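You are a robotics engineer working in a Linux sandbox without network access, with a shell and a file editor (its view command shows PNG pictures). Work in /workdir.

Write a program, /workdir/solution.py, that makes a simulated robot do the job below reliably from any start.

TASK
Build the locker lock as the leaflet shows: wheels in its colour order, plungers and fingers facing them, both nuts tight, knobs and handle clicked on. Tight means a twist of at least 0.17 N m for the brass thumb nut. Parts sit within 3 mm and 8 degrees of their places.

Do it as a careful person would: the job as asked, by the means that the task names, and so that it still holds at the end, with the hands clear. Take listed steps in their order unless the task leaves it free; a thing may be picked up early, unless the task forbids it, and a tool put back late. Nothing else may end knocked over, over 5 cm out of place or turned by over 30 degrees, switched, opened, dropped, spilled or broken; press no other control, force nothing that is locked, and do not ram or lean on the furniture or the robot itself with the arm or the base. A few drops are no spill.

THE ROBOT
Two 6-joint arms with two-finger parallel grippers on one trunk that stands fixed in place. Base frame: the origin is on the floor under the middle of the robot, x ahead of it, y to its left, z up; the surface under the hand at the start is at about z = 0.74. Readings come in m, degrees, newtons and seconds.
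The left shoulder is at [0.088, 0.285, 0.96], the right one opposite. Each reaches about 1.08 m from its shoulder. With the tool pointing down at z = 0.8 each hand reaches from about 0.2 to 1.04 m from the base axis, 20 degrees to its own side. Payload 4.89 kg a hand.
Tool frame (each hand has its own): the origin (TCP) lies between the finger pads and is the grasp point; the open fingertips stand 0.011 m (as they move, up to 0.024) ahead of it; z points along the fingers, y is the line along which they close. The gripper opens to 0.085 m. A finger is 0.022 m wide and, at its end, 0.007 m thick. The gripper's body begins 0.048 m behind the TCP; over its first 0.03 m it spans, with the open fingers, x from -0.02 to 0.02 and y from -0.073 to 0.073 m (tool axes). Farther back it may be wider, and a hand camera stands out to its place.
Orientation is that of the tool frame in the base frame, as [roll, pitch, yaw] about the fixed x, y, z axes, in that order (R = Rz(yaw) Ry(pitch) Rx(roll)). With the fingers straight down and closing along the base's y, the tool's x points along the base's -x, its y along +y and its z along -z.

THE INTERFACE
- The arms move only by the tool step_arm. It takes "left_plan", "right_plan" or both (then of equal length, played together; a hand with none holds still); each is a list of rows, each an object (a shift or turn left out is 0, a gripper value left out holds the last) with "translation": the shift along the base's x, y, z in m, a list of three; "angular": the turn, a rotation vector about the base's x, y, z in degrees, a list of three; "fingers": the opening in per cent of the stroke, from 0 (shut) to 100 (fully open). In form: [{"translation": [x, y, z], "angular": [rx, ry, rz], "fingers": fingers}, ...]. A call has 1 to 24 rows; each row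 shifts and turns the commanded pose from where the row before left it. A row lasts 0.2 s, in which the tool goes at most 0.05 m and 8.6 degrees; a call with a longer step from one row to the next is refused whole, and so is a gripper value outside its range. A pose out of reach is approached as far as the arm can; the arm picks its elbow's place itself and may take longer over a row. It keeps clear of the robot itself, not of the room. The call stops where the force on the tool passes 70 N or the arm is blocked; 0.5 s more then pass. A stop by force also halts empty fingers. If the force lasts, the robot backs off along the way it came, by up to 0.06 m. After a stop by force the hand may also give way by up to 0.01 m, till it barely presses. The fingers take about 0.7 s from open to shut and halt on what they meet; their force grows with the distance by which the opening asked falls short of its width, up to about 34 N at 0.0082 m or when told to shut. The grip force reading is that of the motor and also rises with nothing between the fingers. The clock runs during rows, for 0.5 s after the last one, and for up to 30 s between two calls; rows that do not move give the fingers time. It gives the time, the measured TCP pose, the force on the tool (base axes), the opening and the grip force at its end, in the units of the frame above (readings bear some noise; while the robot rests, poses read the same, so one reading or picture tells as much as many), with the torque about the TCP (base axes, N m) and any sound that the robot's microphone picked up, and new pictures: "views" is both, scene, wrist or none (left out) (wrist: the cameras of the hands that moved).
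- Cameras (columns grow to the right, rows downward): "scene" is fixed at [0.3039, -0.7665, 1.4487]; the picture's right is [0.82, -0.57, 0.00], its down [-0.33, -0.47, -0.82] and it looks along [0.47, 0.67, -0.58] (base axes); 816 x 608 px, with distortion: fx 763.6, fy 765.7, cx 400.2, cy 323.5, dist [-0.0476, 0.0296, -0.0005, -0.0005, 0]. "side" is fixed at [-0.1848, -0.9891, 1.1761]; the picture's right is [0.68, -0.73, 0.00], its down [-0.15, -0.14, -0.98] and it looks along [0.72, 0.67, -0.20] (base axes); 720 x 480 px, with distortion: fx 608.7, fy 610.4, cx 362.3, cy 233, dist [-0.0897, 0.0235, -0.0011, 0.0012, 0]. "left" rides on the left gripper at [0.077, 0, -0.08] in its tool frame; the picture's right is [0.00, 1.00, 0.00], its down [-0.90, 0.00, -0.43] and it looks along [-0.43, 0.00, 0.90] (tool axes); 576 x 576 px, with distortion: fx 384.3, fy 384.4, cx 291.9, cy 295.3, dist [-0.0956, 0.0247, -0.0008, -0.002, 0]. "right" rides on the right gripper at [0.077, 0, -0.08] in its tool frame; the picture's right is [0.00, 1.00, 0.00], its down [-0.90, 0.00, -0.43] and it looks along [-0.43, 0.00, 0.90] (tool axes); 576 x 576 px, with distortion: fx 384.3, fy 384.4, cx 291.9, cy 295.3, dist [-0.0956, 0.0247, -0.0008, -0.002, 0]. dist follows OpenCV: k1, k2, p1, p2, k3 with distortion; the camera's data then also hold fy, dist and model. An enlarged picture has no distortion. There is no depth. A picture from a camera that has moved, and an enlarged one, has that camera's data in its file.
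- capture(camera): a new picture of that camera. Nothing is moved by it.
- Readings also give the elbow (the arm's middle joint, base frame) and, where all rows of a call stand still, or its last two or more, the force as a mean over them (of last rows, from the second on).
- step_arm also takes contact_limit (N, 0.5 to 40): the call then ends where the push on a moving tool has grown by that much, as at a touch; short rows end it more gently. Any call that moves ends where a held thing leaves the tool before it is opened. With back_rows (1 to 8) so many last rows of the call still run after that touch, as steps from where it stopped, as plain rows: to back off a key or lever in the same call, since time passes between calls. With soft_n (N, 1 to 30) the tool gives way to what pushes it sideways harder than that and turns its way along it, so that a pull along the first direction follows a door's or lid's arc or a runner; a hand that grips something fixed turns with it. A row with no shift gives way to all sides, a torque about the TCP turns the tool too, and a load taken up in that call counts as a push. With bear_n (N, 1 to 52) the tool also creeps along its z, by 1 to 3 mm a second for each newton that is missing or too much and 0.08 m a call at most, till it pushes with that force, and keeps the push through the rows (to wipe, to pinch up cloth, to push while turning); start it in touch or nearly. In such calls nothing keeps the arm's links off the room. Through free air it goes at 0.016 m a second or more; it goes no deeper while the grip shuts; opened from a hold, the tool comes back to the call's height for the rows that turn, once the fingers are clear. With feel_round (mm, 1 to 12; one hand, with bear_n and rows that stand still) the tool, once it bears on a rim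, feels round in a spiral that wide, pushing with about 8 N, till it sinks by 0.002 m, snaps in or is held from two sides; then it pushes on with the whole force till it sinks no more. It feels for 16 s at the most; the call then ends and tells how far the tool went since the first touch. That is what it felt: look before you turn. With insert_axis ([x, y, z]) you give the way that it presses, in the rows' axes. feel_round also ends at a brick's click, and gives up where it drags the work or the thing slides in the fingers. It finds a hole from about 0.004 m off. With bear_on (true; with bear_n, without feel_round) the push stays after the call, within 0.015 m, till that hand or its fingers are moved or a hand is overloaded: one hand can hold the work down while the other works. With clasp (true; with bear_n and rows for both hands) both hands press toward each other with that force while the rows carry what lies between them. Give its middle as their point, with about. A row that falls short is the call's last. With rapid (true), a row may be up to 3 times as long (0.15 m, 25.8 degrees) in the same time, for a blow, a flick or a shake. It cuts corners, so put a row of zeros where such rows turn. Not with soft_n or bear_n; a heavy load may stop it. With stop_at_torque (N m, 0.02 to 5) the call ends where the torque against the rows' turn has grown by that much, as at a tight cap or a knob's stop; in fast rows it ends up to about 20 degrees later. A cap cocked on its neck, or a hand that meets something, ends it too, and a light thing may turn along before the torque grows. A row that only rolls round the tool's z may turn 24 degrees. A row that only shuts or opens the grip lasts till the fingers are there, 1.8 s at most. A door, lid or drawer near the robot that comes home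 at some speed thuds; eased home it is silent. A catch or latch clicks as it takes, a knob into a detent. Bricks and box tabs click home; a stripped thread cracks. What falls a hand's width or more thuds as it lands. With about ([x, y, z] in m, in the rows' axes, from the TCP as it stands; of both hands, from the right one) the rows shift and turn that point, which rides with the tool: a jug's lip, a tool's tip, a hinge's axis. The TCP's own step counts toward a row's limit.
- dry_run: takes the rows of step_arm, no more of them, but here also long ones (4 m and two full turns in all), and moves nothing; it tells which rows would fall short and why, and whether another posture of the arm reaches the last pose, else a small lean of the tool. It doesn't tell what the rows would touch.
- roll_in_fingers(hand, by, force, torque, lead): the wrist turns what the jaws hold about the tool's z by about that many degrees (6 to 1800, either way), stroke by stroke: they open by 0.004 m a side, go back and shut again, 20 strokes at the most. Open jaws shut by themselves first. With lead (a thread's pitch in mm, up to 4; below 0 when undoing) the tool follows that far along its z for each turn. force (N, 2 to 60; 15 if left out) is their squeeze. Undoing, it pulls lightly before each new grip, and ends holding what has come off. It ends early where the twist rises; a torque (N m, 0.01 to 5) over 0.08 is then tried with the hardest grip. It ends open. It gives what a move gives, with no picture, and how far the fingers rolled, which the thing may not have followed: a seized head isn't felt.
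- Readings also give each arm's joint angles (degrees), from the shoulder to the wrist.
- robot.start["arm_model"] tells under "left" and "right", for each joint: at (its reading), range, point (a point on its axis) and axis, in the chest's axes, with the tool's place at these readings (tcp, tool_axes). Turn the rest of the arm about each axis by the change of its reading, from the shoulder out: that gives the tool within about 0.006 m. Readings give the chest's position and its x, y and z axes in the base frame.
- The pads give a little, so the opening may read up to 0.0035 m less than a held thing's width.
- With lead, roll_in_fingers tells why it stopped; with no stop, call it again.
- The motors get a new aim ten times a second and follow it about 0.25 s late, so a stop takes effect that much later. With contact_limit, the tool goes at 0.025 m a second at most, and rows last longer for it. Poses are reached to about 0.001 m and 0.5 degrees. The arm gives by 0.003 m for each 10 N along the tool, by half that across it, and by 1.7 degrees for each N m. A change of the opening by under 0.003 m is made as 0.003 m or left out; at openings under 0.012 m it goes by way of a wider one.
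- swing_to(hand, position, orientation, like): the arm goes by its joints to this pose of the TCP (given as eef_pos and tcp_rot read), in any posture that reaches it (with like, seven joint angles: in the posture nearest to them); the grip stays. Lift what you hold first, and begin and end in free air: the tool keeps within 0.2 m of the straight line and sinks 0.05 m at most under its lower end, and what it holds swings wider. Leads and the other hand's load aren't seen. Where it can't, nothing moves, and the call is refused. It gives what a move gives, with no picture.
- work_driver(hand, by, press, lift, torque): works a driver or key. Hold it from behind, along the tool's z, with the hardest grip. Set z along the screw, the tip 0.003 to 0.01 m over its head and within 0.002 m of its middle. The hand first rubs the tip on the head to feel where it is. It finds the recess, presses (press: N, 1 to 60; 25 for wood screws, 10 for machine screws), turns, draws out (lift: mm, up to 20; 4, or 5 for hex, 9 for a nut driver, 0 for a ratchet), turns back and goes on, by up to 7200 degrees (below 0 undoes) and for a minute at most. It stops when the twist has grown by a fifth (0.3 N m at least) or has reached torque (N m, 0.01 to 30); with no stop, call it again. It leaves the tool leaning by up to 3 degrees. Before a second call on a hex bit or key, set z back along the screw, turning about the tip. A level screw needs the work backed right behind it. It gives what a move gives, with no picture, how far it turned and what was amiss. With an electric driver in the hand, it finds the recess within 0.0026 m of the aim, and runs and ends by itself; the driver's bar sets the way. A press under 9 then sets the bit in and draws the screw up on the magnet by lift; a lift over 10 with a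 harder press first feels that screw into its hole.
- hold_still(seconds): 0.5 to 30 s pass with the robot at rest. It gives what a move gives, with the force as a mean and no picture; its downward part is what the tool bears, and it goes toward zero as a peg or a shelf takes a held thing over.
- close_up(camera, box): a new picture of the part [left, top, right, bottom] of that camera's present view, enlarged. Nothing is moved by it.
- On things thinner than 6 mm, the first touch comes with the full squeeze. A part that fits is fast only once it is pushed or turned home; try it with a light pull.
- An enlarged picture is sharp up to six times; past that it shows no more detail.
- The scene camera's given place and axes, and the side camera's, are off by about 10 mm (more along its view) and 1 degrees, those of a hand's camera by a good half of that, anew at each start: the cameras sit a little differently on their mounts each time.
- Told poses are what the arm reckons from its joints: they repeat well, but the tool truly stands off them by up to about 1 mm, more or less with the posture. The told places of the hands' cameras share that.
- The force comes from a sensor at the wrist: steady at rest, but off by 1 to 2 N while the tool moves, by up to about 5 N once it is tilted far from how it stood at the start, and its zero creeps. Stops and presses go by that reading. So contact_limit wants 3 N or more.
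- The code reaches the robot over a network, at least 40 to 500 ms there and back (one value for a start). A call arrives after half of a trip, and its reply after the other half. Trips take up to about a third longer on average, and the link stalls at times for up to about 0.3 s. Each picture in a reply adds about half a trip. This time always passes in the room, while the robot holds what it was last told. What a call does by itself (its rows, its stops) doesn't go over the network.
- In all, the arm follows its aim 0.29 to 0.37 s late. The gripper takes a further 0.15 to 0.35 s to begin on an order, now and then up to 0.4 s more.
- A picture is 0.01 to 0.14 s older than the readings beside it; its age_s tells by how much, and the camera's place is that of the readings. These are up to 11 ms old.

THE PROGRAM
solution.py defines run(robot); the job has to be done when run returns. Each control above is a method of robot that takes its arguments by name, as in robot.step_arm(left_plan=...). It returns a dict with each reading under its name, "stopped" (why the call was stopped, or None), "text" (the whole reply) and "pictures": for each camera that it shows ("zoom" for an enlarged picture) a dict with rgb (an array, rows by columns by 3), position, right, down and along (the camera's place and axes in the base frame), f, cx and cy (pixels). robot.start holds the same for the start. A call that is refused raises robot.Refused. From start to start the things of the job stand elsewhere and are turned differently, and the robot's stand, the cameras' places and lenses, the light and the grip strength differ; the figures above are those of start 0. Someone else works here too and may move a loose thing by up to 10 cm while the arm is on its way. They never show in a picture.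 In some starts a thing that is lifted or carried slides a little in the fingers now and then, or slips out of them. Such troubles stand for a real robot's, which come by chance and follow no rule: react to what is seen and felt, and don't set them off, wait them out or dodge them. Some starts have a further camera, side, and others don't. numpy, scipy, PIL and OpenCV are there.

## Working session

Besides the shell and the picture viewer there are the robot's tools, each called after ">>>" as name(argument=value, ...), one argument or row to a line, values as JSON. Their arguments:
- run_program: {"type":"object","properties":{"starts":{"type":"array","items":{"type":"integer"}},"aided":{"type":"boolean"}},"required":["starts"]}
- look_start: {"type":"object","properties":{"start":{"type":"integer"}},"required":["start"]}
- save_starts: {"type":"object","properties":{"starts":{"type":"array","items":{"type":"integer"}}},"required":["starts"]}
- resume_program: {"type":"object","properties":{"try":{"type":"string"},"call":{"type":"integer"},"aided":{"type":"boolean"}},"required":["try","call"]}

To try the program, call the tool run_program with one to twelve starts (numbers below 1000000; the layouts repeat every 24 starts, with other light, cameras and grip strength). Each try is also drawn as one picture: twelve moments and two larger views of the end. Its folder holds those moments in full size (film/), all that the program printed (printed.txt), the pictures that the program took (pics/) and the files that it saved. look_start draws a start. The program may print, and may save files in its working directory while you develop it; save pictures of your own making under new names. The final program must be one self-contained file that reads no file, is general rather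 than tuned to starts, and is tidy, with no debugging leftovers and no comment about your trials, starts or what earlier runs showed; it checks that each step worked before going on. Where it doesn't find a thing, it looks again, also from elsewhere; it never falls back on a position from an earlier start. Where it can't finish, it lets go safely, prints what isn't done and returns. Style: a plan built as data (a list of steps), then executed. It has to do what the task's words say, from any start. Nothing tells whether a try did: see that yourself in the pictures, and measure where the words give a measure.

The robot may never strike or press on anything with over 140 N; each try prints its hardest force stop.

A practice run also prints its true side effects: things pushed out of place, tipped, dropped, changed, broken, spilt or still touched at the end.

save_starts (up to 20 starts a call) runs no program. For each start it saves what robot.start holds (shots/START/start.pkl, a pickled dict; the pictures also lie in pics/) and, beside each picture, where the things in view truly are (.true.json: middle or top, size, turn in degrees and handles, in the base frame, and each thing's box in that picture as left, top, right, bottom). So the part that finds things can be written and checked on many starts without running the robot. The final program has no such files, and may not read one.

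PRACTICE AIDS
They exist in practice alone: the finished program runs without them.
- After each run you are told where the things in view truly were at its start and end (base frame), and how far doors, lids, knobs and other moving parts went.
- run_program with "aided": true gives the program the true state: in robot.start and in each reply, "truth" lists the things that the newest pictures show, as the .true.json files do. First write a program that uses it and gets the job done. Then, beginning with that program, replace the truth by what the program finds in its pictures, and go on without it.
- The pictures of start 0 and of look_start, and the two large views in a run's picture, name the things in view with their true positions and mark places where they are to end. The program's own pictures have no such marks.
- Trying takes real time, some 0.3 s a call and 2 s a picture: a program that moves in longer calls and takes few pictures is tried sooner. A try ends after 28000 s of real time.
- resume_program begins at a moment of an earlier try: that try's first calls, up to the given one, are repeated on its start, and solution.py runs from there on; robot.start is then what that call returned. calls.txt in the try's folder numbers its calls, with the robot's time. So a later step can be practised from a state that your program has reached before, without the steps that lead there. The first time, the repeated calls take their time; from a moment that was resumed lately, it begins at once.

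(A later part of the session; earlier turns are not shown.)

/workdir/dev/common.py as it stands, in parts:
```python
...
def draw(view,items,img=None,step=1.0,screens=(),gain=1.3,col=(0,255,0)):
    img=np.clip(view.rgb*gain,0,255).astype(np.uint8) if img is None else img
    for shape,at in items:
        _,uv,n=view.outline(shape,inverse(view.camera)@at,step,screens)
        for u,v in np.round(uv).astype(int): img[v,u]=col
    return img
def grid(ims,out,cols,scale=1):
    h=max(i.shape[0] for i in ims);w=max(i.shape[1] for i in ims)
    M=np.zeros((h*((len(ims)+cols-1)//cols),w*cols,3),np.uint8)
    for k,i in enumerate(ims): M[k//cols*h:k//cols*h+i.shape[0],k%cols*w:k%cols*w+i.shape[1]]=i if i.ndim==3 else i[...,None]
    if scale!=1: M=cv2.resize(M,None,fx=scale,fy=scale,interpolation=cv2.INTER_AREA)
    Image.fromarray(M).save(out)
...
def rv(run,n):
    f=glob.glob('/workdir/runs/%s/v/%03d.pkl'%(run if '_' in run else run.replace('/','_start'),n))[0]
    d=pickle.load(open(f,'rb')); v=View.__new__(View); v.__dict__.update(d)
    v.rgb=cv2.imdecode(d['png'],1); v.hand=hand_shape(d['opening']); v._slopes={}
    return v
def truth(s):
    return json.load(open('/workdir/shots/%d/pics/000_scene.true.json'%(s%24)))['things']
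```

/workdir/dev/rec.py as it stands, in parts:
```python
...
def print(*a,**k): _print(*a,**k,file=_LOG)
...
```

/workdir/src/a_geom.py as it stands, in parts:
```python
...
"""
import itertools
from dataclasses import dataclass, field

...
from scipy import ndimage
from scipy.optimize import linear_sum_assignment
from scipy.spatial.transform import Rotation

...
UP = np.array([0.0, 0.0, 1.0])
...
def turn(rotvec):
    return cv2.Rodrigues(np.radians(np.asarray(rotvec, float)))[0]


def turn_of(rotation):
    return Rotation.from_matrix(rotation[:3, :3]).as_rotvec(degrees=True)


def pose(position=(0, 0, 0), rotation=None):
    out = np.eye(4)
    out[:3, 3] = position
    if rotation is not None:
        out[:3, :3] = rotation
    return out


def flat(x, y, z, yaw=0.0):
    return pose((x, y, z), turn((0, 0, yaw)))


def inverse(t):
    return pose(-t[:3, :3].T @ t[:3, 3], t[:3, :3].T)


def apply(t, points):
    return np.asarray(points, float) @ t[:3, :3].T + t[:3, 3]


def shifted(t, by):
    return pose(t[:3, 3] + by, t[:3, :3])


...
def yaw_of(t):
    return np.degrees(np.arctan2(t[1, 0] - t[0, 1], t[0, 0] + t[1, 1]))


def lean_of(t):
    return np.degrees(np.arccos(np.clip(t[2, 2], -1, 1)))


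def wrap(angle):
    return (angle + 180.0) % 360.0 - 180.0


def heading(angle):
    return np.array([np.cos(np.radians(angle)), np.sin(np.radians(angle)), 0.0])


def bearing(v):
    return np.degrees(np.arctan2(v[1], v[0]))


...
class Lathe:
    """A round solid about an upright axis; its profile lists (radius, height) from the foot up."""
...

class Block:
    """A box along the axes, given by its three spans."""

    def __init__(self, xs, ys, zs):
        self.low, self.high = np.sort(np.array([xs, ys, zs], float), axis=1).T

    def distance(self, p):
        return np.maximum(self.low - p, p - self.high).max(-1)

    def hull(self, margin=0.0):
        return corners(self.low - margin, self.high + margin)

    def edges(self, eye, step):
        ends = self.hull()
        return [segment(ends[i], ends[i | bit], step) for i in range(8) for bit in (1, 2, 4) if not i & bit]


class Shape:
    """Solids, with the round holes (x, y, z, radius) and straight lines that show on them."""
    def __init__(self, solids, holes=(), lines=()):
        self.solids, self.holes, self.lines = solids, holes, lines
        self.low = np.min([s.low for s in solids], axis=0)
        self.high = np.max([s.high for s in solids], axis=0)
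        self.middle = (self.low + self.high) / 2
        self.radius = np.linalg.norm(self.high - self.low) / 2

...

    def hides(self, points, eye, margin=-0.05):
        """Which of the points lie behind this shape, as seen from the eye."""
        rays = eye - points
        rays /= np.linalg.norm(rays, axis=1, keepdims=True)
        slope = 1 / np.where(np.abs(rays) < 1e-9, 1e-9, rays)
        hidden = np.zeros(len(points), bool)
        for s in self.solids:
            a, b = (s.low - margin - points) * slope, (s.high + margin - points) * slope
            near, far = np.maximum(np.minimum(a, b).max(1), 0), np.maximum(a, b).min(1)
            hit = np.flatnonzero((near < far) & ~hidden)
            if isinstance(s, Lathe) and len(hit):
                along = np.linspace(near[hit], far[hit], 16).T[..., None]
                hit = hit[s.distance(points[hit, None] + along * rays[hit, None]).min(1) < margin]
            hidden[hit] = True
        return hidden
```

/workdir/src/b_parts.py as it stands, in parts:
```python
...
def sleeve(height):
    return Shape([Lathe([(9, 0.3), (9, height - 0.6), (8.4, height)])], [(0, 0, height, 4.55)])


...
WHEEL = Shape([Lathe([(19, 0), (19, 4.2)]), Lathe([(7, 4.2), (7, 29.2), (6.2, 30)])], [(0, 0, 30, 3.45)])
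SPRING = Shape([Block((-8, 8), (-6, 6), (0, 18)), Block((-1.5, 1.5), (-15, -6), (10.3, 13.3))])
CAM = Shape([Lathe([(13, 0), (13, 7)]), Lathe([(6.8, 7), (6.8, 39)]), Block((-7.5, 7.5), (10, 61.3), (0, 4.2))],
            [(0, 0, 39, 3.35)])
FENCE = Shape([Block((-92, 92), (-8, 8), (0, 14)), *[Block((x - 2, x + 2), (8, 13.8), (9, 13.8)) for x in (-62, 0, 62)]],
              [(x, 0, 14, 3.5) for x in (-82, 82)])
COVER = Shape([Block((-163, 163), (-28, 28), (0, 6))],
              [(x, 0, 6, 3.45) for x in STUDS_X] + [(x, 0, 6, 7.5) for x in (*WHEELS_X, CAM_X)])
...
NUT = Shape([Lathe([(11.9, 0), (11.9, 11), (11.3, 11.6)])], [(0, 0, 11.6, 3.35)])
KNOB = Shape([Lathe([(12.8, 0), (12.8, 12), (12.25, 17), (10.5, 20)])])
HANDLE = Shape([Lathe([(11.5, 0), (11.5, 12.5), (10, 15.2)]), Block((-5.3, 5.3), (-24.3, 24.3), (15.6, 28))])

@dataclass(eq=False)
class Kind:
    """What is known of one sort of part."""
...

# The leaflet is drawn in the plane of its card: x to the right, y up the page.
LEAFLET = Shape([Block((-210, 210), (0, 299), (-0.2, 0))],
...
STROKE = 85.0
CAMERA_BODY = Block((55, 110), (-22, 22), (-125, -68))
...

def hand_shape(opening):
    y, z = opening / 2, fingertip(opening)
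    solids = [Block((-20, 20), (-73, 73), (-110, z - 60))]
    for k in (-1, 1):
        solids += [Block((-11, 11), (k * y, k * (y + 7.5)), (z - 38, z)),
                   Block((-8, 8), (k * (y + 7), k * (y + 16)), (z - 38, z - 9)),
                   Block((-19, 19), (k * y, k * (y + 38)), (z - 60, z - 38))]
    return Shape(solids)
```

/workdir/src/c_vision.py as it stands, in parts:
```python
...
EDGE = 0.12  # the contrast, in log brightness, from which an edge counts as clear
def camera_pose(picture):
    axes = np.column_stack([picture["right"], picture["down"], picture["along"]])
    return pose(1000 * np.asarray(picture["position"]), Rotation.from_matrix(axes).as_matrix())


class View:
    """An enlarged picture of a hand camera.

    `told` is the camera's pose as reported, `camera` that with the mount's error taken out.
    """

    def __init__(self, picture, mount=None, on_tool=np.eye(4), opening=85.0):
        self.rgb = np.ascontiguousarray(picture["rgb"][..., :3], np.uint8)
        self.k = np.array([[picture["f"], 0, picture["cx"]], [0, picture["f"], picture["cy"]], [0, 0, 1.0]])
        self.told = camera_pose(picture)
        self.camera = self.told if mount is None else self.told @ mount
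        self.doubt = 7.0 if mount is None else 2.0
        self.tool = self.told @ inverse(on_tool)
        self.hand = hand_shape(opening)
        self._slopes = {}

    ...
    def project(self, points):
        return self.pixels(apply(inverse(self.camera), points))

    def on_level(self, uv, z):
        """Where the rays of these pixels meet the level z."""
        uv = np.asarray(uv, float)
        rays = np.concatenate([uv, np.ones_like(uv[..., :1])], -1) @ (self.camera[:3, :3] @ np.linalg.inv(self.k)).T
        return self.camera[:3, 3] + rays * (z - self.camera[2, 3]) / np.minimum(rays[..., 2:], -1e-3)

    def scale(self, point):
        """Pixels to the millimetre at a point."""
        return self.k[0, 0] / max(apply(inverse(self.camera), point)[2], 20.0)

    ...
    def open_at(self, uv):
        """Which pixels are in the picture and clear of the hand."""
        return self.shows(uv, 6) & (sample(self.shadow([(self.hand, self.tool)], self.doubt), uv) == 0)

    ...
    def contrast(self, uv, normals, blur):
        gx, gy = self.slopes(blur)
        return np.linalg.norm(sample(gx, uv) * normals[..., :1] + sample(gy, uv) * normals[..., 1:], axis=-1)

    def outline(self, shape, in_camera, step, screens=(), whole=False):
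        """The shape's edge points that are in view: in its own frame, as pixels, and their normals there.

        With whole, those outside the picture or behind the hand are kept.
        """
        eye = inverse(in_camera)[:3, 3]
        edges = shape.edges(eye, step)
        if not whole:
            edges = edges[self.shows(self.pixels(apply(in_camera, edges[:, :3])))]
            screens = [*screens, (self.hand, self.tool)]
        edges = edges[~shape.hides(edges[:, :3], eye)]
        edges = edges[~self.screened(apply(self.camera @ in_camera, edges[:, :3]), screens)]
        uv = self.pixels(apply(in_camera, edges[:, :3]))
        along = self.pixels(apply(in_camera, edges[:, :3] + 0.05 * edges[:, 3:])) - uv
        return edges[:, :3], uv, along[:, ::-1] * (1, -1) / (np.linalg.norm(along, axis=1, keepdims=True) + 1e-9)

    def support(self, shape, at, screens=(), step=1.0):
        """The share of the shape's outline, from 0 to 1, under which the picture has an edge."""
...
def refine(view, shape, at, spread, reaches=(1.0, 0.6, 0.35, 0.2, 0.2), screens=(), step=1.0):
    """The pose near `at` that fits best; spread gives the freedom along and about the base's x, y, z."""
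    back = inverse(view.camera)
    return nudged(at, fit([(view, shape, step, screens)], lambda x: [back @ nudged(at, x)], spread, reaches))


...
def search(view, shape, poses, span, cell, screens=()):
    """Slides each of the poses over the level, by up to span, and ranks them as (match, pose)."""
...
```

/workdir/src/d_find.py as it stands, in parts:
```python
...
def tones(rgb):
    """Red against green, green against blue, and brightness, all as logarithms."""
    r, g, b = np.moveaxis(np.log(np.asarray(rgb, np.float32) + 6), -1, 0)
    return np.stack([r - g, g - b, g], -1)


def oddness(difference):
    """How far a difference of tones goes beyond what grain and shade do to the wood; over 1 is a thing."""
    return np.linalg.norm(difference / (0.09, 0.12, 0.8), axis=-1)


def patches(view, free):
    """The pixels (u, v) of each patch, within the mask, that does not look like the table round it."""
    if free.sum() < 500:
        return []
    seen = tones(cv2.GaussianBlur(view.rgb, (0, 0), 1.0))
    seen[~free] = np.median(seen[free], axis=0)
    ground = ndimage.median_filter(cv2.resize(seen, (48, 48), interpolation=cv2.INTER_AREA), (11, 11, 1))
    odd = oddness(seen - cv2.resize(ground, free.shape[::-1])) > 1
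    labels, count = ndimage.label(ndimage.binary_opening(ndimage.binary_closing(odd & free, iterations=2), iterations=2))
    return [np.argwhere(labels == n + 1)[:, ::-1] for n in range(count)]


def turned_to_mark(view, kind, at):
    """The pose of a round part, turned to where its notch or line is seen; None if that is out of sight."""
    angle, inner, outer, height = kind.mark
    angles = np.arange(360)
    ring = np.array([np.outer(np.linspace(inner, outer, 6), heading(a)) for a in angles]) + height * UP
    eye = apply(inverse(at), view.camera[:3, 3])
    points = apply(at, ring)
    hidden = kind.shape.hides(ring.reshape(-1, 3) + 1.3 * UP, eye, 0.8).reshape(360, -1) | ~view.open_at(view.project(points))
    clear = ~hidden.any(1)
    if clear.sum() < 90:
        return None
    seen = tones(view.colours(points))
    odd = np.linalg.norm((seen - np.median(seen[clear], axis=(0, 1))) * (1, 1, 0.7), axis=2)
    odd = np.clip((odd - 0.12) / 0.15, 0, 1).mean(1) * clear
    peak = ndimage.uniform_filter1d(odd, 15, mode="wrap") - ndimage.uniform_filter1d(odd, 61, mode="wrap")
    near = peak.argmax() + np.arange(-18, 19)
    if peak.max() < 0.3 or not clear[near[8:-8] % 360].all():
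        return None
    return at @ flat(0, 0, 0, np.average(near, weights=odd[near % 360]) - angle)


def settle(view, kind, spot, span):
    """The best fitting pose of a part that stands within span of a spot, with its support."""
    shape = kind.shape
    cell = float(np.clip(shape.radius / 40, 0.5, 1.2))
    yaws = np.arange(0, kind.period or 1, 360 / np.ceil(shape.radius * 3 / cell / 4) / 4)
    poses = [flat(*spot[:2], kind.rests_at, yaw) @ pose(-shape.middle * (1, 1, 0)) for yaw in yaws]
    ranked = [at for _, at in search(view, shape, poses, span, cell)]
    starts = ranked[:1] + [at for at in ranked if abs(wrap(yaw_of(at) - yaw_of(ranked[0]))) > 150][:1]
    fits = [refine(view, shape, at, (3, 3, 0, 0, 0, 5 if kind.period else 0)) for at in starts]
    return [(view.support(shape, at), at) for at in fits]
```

View /workdir/tmp/m1.png

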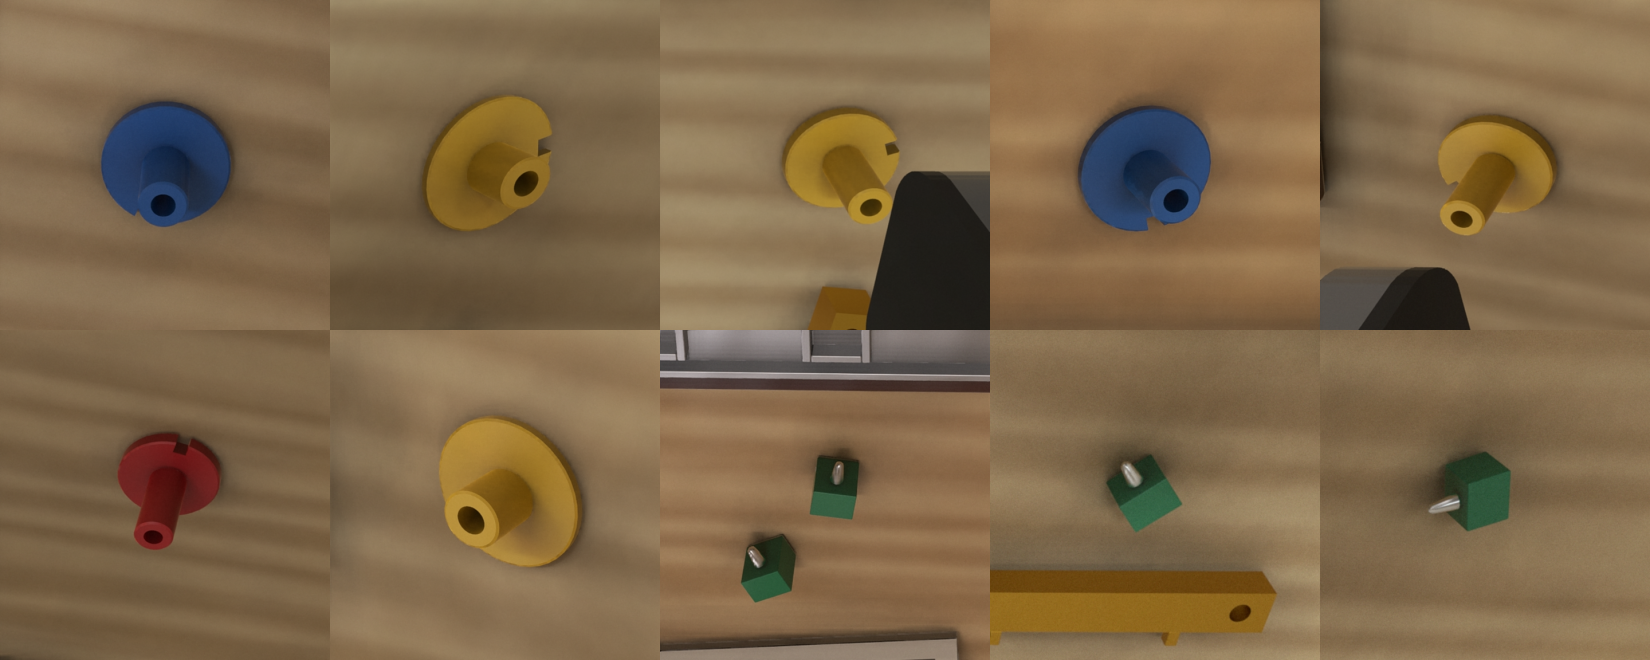

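```bash
cd /workdir && python3 - <<'EOF'
p='src/a_geom.py'; s=open(p).read()
s=s.replace('''    return np.array([np.cos(np.radians(angle)), np.sin(np.radians(angle)), 0.0])
''','''    angle = np.radians(angle)
    return np.stack([np.cos(angle), np.sin(angle), np.zeros_like(angle)], -1)
''')
s=s.replace("np.arctan2(v[1], v[0])","np.arctan2(v[..., 1], v[..., 0])")
s=s.replace('''def shifted(t, by):
    return pose(t[:3, 3] + by, t[:3, :3])
''','''def shifted(t, by):
    return pose(by) @ t
''')
s=s.replace("np.clip(t[2, 2], -1, 1)","np.clip(t[..., 2, 2], -1, 1)")
s=s.replace('''class Block:''','''class Rod:
    """A round solid that points along -y at the height z; its profile lists (radius, -y)."""

    def __init__(self, profile, z):
        self.lathe, self.at = Lathe(profile), pose((0, 0, z), turn((90, 0, 0)))
        self.low, self.high = np.sort(apply(self.at, [self.lathe.low, self.lathe.high]), axis=0)

    def distance(self, p):
        return self.lathe.distance(apply(inverse(self.at), p))

    def hull(self, margin=0.0):
        return apply(self.at, self.lathe.hull(margin))

    def edges(self, eye, step):
        return [np.hstack([apply(self.at, e[:, :3]), e[:, 3:] @ self.at[:3, :3].T])
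                for e in self.lathe.edges(apply(inverse(self.at), eye), step)]


class Block:''')
s=s.replace("if isinstance(s, Lathe) and len(hit):","if len(hit) and not isinstance(s, Block):")
s=s.replace('''    def hides(self''','''    @functools.cached_property
    def skin(self):
        """Points on the surface, 2 mm apart at most, to test for collisions."""
        out = []
        for s in self.solids:
            ticks = [np.linspace(a, b, int((b - a) / 2) + 2) for a, b in zip(s.low, s.high)]
            points = np.stack(np.meshgrid(*ticks), -1).reshape(-1, 3)
            out += [points[np.abs(s.distance(points) + 0.6) < 0.7], s.hull()]
        return np.vstack(out)

    def hides(self''')
s=s.replace("import itertools\nfrom dataclasses import dataclass, field","import functools\nimport itertools\nfrom dataclasses import dataclass")
s=s.replace("from scipy.optimize import linear_sum_assignment\n","from scipy.spatial import cKDTree\n")
open(p,'w').write(s)

p='src/b_parts.py'; s=open(p).read()
s=s.replace("Block((-1.5, 1.5), (-15, -6), (10.3, 13.3))","Rod([(1.75, 6), (1.75, 11), (0.7, 15)], 11.6)")
s=s.replace('''    return Shape(solids)
''','''    return Shape(solids)


def pad_lines():
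    """The edges of the open finger pads that the hand's camera sees."""
    lines = []
    for k in (-1, 1):
        face, rubber, back = k * 42.55, k * 44.0, k * 49.3
        lines += [((11, rubber, -26.5), (11, rubber, 8)), ((11, back, -26.5), (11, back, 8)),
                  ((11, rubber, -26.5), (11, back, -26.5)), ((-11, face, -26.5), (-11, face, 8)),
                  ((-8, face, 11), (8, face, 11))]
    return Shape([], lines=lines)
''')
open(p,'w').write(s)

p='src/a_geom.py'; s=open(p).read()
s=s.replace('''        self.low = np.min([s.low for s in solids], axis=0)
        self.high = np.max([s.high for s in solids], axis=0)
''','''        ends = np.vstack([(s.low, s.high) for s in solids] + list(lines))
        self.low, self.high = ends.min(0), ends.max(0)
''')
open(p,'w').write(s)

p='src/c_vision.py'; s=open(p).read()
s=s.replace('''    `told` is the camera's pose as reported, `camera` that with the mount's error taken out.
    """

    def __init__(self, picture, mount=None, on_tool=np.eye(4), opening=85.0):''','''    `tool` and `camera` are the poses that it was taken from, `doubt` is how far the latter may be off.
    """

    def __init__(self, picture, tool, camera, doubt, opening):''')
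s=s.replace('''        self.told = camera_pose(picture)
        self.camera = self.told if mount is None else self.told @ mount
        self.doubt = 7.0 if mount is None else 2.0
        self.tool = self.told @ inverse(on_tool)
''','''        self.tool, self.camera, self.doubt = tool, camera, doubt
''')
s=s.replace('''            screens = [*screens, (self.hand, self.tool)]
''','''            screens = screens if shape is PADS else [*screens, (self.hand, self.tool)]
''')
open(p,'w').write(s)
p='src/b_parts.py'; s=open(p).read()
s+='''

PADS = pad_lines()
'''
s=s.replace("def hand_shape(opening):","@functools.lru_cache\ndef hand_shape(opening):")
open(p,'w').write(s)
EOF
cat > src/e_arm.py <<'EOF'


# ---------------------------------------------------------------- the arms

FULL_STRETCH = 817.0  # upper arm and forearm in line
WRIST_ASIDE = 134.0  # from the arm's plane to the wrist
WRIST_LINK = 100.0
TOOL_LENGTH = 242.0  # from the wrist to the TCP
ARM_RADIUS = 72.0
DOWN = np.diag([-1.0, 1.0, -1.0])


def tool_axes(yaw, lean=0.0, towards=0.0):
    """Fingers down and the camera looking along yaw, then leaned so that the fingers point towards a bearing."""
    return turn(lean * heading(towards - 90)) @ turn((0, 0, yaw)) @ DOWN


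@dataclass
class Posture:
    slack: np.ndarray  # what is left of the arm's stretch
    roll: np.ndarray  # the last joint, counter-clockwise seen from behind the tool
    room: np.ndarray  # the gap to the wall


class Arm:
    """One arm with its hand and camera."""

    def __init__(self, robot, name):
        self.robot, self.name = robot, name
        self.side = 1 if name == "left" else -1
        self.reply = robot.start
        self.offset = np.zeros(3)  # what the arm's own reckoning is short of
        self.shoulder = 1000 * (np.array(robot.start["arm_model"][name]["point"][0]) + robot.start["chest position"])
        self.lens = robot.start["pictures"][name]
        self.told_mount = inverse(self.tool) @ camera_pose(self.lens)
        self.mount, self.doubt = self.told_mount, 12.0
        self.wall = flat(0, 1e4, 0)  # its y points into the wall
        self.rest = pose((370, 310 * self.side, 1000), DOWN)

    def reading(self, what):
        return np.array(self.reply[f"{self.name}_{what}"], float)

    @property
    def tool(self):
        axes = Rotation.from_euler("xyz", self.reading("tcp_rot"), degrees=True).as_matrix()
        return pose(1000 * self.reading("eef_pos") + self.offset, axes)

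    @property
    def opening(self):
        return 1000 * float(self.reading("grip_width"))

    @property
    def force(self):
        return self.reading("ft_force")

    def posture(self, tool):
        """How the arm stands for a tool pose, or for an array of them."""
        x, z = tool[..., :3, 0], tool[..., :3, 2]
        wrist = tool[..., :3, 3] - TOOL_LENGTH * z - self.shoulder
        aside = np.degrees(np.arcsin(np.minimum(1.0, WRIST_ASIDE / np.linalg.norm(wrist[..., :2], axis=-1))))
        across = heading(bearing(wrist) + self.side * aside + 90)
        link = np.cross(z, across)
        link /= np.linalg.norm(link, axis=-1, keepdims=True) + 1e-9
        forearm_end = wrist - WRIST_LINK * link + self.side * WRIST_ASIDE * across
        roll = np.degrees(np.arctan2((np.cross(link, x) * z).sum(-1), -(link * x).sum(-1)))
        depth = inverse(self.wall)[1]
        joints = (np.stack([wrist, forearm_end]) + self.shoulder) @ depth[:3] + depth[3]
        hand = (depth @ tool)[..., :3] @ HAND_CORNERS.T + (depth @ tool)[..., 3:]
        return Posture(FULL_STRETCH - np.linalg.norm(forearm_end, axis=-1), roll,
                       -np.maximum(joints.max(0) + ARM_RADIUS, hand.max(-1)))

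    def reaches(self, tool, slack=3.0):
        posture = self.posture(tool)
        return (posture.slack > slack) & (np.abs(posture.roll) < 168) & (posture.room > 15) & (self.side * tool[..., 1, 3] > -250)

    def drawn_in(self, tool):
        """The nearest pose with these axes that is in reach and off the wall."""
        for _ in range(4):
            posture = self.posture(tool)
            if posture.slack > 2 and posture.room > 13:
                break
            inward = heading(bearing(self.shoulder - tool[:3, 3]))
            tool = shifted(tool, max(0.0, 2.5 - posture.slack) * inward - max(0.0, 14 - posture.room) * self.wall[:3, 1])
        return tool

    def eye_at(self, position, axes):
        """The tool pose that brings the camera to a position, as nearly as the arm can."""
        return self.drawn_in(pose(position - axes @ self.mount[:3, 3], axes))

    def way(self, start, end, pace):
        """Poses from start to end, one for each row, turning the way that the last joint allows."""
        spin = yaw_of(end[:3, :3] @ start[:3, :3].T)
        spin += 360 * np.round((self.posture(end).roll - self.posture(start).roll - spin) / 360)
        rest = turn_of(turn((0, 0, -spin)) @ end[:3, :3] @ start[:3, :3].T)
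        shift = end[:3, 3] - start[:3, 3]
        count = int(np.ceil(max(np.linalg.norm(shift) / pace, np.linalg.norm(rest + spin * UP) / 8.0, 1e-6)))
        return [self.drawn_in(pose(start[:3, 3] + t * shift, turn(t * spin * UP) @ turn(t * rest) @ start[:3, :3]))
                for t in np.arange(1, count) / count] + [end]

    def play(self, rows, **options):
        """Runs the rows; tells whether they ran to their end."""
        for first in range(0, len(rows), 24):
            self.reply = self.robot.step_arm(**{f"{self.name}_plan": rows[first:first + 24]}, **options)
            if self.reply["stopped"]:
                return False
        return True

    def move(self, *goals, pace=46.0, opening=None, idle=1, **options):
        rows, here = [], self.tool
        for goal in goals:
            for there in self.way(here, goal, pace):
                shift, spin = there[:3, 3] - here[:3, 3], turn_of(there[:3, :3] @ here[:3, :3].T)
                count = int(max(np.linalg.norm(shift) / 49.5, np.linalg.norm(spin) / 8.5)) + 1
                rows += [{"translation": (shift / count / 1000).tolist(), "angular": (spin / count).tolist()}] * count
                here = there
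        if opening is not None:
            rows[len(rows) // 2] = dict(rows[len(rows) // 2], fingers=100 * min(opening / STROKE, 1.0))
        return self.play(rows + [{}] * idle, **options)

    def roll(self, by, **options):
        """Turns the tool about its own z, clockwise seen from behind."""
        count = int(abs(by) / 23) + 1
        return self.play([{"angular": (self.tool[:3, 2] * by / count).tolist()}] * count + [{}], **options)

    def fingers(self, opening):
        return self.play([{"fingers": 100 * float(np.clip(opening / STROKE, 0, 1))}])

    def look(self, points=None):
        """A picture that just holds the points, or the camera's whole view."""
        size = len(self.lens["rgb"])
        box = [0, 0, size, size]
        if points is not None:
            seen = apply(inverse(self.tool @ self.mount), points)
            rays = np.clip(seen[:, :2] / np.maximum(seen[:, 2:], 10), -1, 1)
            rays *= 1 + self.lens["dist"][0] * (rays ** 2).sum(1, keepdims=True)
            uv = np.clip(self.lens["f"] * rays + (self.lens["cx"], self.lens["cy"]), 0, size)
            half = int(np.clip(np.ptp(uv, axis=0).max() / 2, size / 12, size / 2))
            u, v = np.clip((uv.min(0) + uv.max(0)) / 2, half, size - half).astype(int).tolist()
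            box = [u - half, v - half, u + half, v + half]
        picture = self.robot.close_up(camera=self.name, box=box)["pictures"]["zoom"]
        tool = shifted(camera_pose(picture) @ inverse(self.told_mount), self.offset)
        return View(picture, tool, tool @ self.mount, self.doubt, self.opening)
EOF
cat >> src/b_parts.py <<'EOF'
HAND_CORNERS = np.vstack([CAMERA_BODY.hull(), hand_shape(STROKE).hull()])
EOF
python3 - <<'EOF'
p='/workdir/src/b_parts.py'; s=open(p).read()
a=s.index('@dataclass(eq=False)\nclass Kind'); b=s.index('# The leaflet is drawn')
s=s[:a]+'''@dataclass(frozen=True)
class Hold:
    """Where the fingers take a part."""
    width: float
    low: float  # the fingertips' least height over the part's foot
    across: tuple = tuple(range(0, 360, 15))  # the bearings along which they may close
    along: tuple = (0,)  # places on the part's x
    cants: tuple = (0,)  # how far the pads may stand out of plumb


@dataclass(frozen=True)
class Mark:
    """The notch or line that shows how a round part is turned."""
    bearing: float
    radii: tuple
    half_width: float
    height: float


@dataclass(eq=False)
class Kind:
    """What is known of one sort of part."""
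    name: str
    shape: Shape
    tone: tuple  # its colour less the table's, see tones()
    hold: Hold
    period: float = 0.0  # the turn after which its outline repeats; 0 if it is round
    mark: Mark = None


def wheel(colour, tone, notch):
    return Kind(f"{colour} wheel", WHEEL, tone, Hold(14, 10), mark=Mark(notch, (15, 18.4), 2.5, 4.2))


KINDS = {kind.name: kind for kind in [
    Kind("spacer", sleeve(20), (0.46, 0.37, -0.35), Hold(18, 7)),
    Kind("collar", sleeve(9), (-0.14, -0.24, 0.35), Hold(18, 1.3)),
    wheel("red", (0.88, -0.26, -1.0), 54),
    wheel("yellow", (0.09, 0.67, 0.0), 270),
    wheel("blue", (-0.6, -0.75, -0.5), 126),
    Kind("click spring", SPRING, (-0.61, 0.06, -0.3), Hold(16, 7.5, (90, 270)), period=360),
    Kind("cam", CAM, (-0.09, -0.16, -0.1), Hold(13.6, 15), period=360),
    Kind("fence", FENCE, (0.15, 0.85, -0.25), Hold(16, 2, (0, 180), (-40, -30, -20, 20, 30, 40), tuple(range(-24, 25, 4))),
         period=360),
    Kind("cover", COVER, (-0.9, -0.25, 0.0), Hold(56, -3, (0, 180), (-25, -15, -5, 5, 15, 25), tuple(range(-16, 17, 2))),
         period=360),
    Kind("nut", NUT, (0.14, 0.75, -0.1), Hold(23.8, 2)),
    Kind("handle", HANDLE, (-0.09, -0.16, 0.0), Hold(10.6, 17, (90, 270)), period=180),
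    Kind("knob", KNOB, (-0.1, -0.22, -1.0), Hold(25.6, 3), mark=Mark(90, (4, 10), 1.1, 20)),
]}

'''+s[b:]
open(p,'w').write(s)
p='/workdir/src/d_find.py'; s=open(p).read()
a=s.index('def turned_to_mark'); 
s=s[:a]+'''def turned_to_mark(view, kind, at):
    """The pose of a round part, turned to where both sides of its mark are seen; None if they are not."""
    mark, angles = kind.mark, np.arange(360)
    out, across = (heading(angles + a)[:, None, None] for a in (0, 90))
    points = np.linspace(*mark.radii, 8)[:, None] * out + mark.height * UP
    points = points + np.array([-mark.half_width, mark.half_width])[:, None, None] * across
    uv = view.project(apply(at, points))
    along = view.project(apply(at, points + out)) - uv
    normals = along[..., ::-1] * (1, -1) / np.linalg.norm(along, axis=-1, keepdims=True)
    hidden = kind.shape.hides(points.reshape(-1, 3) + 0.6 * UP, apply(inverse(at), view.camera[:3, 3]), 0.4)
    blur = max(1, round(0.25 * view.scale(at[:3, 3])))
    edge = view.contrast(uv, normals, blur) - view.contrast(uv, normals[..., ::-1] * (1, -1), blur)
    edge = np.maximum(edge, 0) * (view.open_at(uv) & ~hidden.reshape(edge.shape))
    clear = (edge / (edge + EDGE)).mean(2).min(1)
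    return at @ flat(0, 0, 0, clear.argmax() - mark.bearing) if clear.max() > 0.3 else None


def likely_poses(view, kind, spot, span):
    """(support, pose) for the best ways in which a part may stand within span of a spot, the best first."""
    shape = kind.shape
    cell = float(np.clip(shape.radius / 45, 0.5, 3.0))
    yaws = np.linspace(0, kind.period, int(kind.period * shape.radius / cell / 120) + 1, endpoint=False)
    ranked = [at for _, at in search(view, shape, [flat(*spot, yaw) @ pose(-shape.middle * (1, 1, 0)) for yaw in yaws], span, cell)]
    starts = ranked[:1] + [at for at in ranked if kind.period > 180 and abs(wrap(yaw_of(at) - yaw_of(ranked[0]))) > 150][:1]
    reaches = (2 * cell, cell, 0.6, 0.35, 0.2, 0.2)
    fits = [refine(view, shape, at, (3, 3, 0, 0, 0, 5 if kind.period else 0), reaches) for at in starts]
    return sorted([(view.support(shape, at), at) for at in fits], key=lambda item: -item[0])


def recognise(view, kinds, spot, span):
    """(kind, pose) of the part that stands near the spot; None unless its kind and its turn are both plain."""
    found = sorted([(support, at, kind) for kind in kinds for support, at in likely_poses(view, kind, spot, span)],
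                   key=lambda item: -item[0])
    if not found or found[0][0] < 0.58 or (len(found) > 1 and found[0][0] - found[1][0] < 0.03):
        return None
    _, at, kind = found[0]
    at = turned_to_mark(view, kind, at) if kind.mark else at
    return None if at is None else (kind, at)
'''
s=s.replace('''    """The pixels (u, v) of each patch, within the mask, that does not look like the table round it."""''','''    """(pixels, tone) of each patch, within the mask, that does not look like the table round it."""''')
s=s.replace('''    odd = oddness(seen - cv2.resize(ground, free.shape[::-1])) > 1
    labels, count = ndimage.label(ndimage.binary_opening(ndimage.binary_closing(odd & free, iterations=2), iterations=2))
    return [np.argwhere(labels == n + 1)[:, ::-1] for n in range(count)]''','''    seen -= cv2.resize(ground, free.shape[::-1])
    odd = ndimage.binary_opening(ndimage.binary_closing((oddness(seen) > 1) & free, iterations=2), iterations=2)
    labels, count = ndimage.label(odd)
    core = ndimage.binary_erosion(odd, iterations=2)
    return [(np.argwhere(labels == n)[:, ::-1], np.median(seen[core & (labels == n)], axis=0)) for n in range(1, count + 1)]''')
open(p,'w').write(s)
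EOF
cd dev; cat > d11.py <<'EOF'
from common import *
import time
ims=[];rows=[]
for s in map(int,sys.argv[1:]):
    o=pickle.load(open('/workdir/runs/007_start%d/out.pkl'%s,'rb'));tr=truth(s)
    for n in [k for k in o if isinstance(k,int)]:
        z=rv('007/%d'%s,n);v=rv('007/%d'%s,o[n][0]);P=v.on_level(o[n][1],750);m=P.mean(0)
        d=[np.hypot(*(np.array(t['centre'][:2])*1000-m[:2])) for t in tr]
        if min(d)>12: continue
        T=tr[np.argmin(d)]
        k=[k for k in KINDS.values() if all(w in T['name'] for w in k.name.split())][0]
        if not (k.mark or k.period): continue
        r=likely_poses(z,k,(*m[:2],740),12); at=r[0][1]
        if k.mark: at=turned_to_mark(z,k,at)
        if at is None: print(s,n,k.name,'NOMARK'); continue
        e=wrap(yaw_of(at)-T['yaw'])
        if abs(e)>2.5 or r[0][0]<.72 or (len(r)>1 and r[0][0]-r[1][0]<0.08): print(s,n,k.name,round(e),[round(q[0],2) for q in r])
        if 'spring' in k.name and len(ims)<10: ims.append(draw(z,[(k.shape,at)],step=.3)[140:440,140:440])
grid(ims,'/workdir/tmp/m1.png',5)
EOF
(python3 d11.py 1 3 2 13 > ../tmp/c.txt &  python3 d11.py 5 14 4 18 > ../tmp/d.txt; wait); cat ../tmp/c.txt ../tmp/d.txt
```

```text
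1 54 yellow wheel NOMARK
3 8 click spring 0 [0.85, 0.83]
3 13 blue wheel NOMARK
3 14 click spring 0 [0.82, 0.77]
3 45 click spring -1 [0.81, 0.75]
3 51 click spring -1 [0.79, 0.73]
3 56 yellow wheel NOMARK
3 60 yellow wheel NOMARK
2 51 click spring -1 [0.87, 0.85]
2 55 red wheel NOMARK
13 45 click spring -1 [0.73, 0.67]
13 49 yellow wheel NOMARK
13 56 click spring 0 [0.84, 0.77]
5 49 blue wheel NOMARK
14 8 click spring 1 [0.8, 0.77]
14 37 click spring -1 [0.77, 0.7]
14 46 click spring 1 [0.9, 0.89]
14 55 fence 0 [0.93, 0.86]
4 38 click spring 1 [0.71, 0.59]
4 39 click spring -1 [0.82, 0.76]
4 57 click spring 3 [0.7, 0.57]
18 17 knob -3 [0.79]
18 46 click spring 0 [0.82, 0.74]
```

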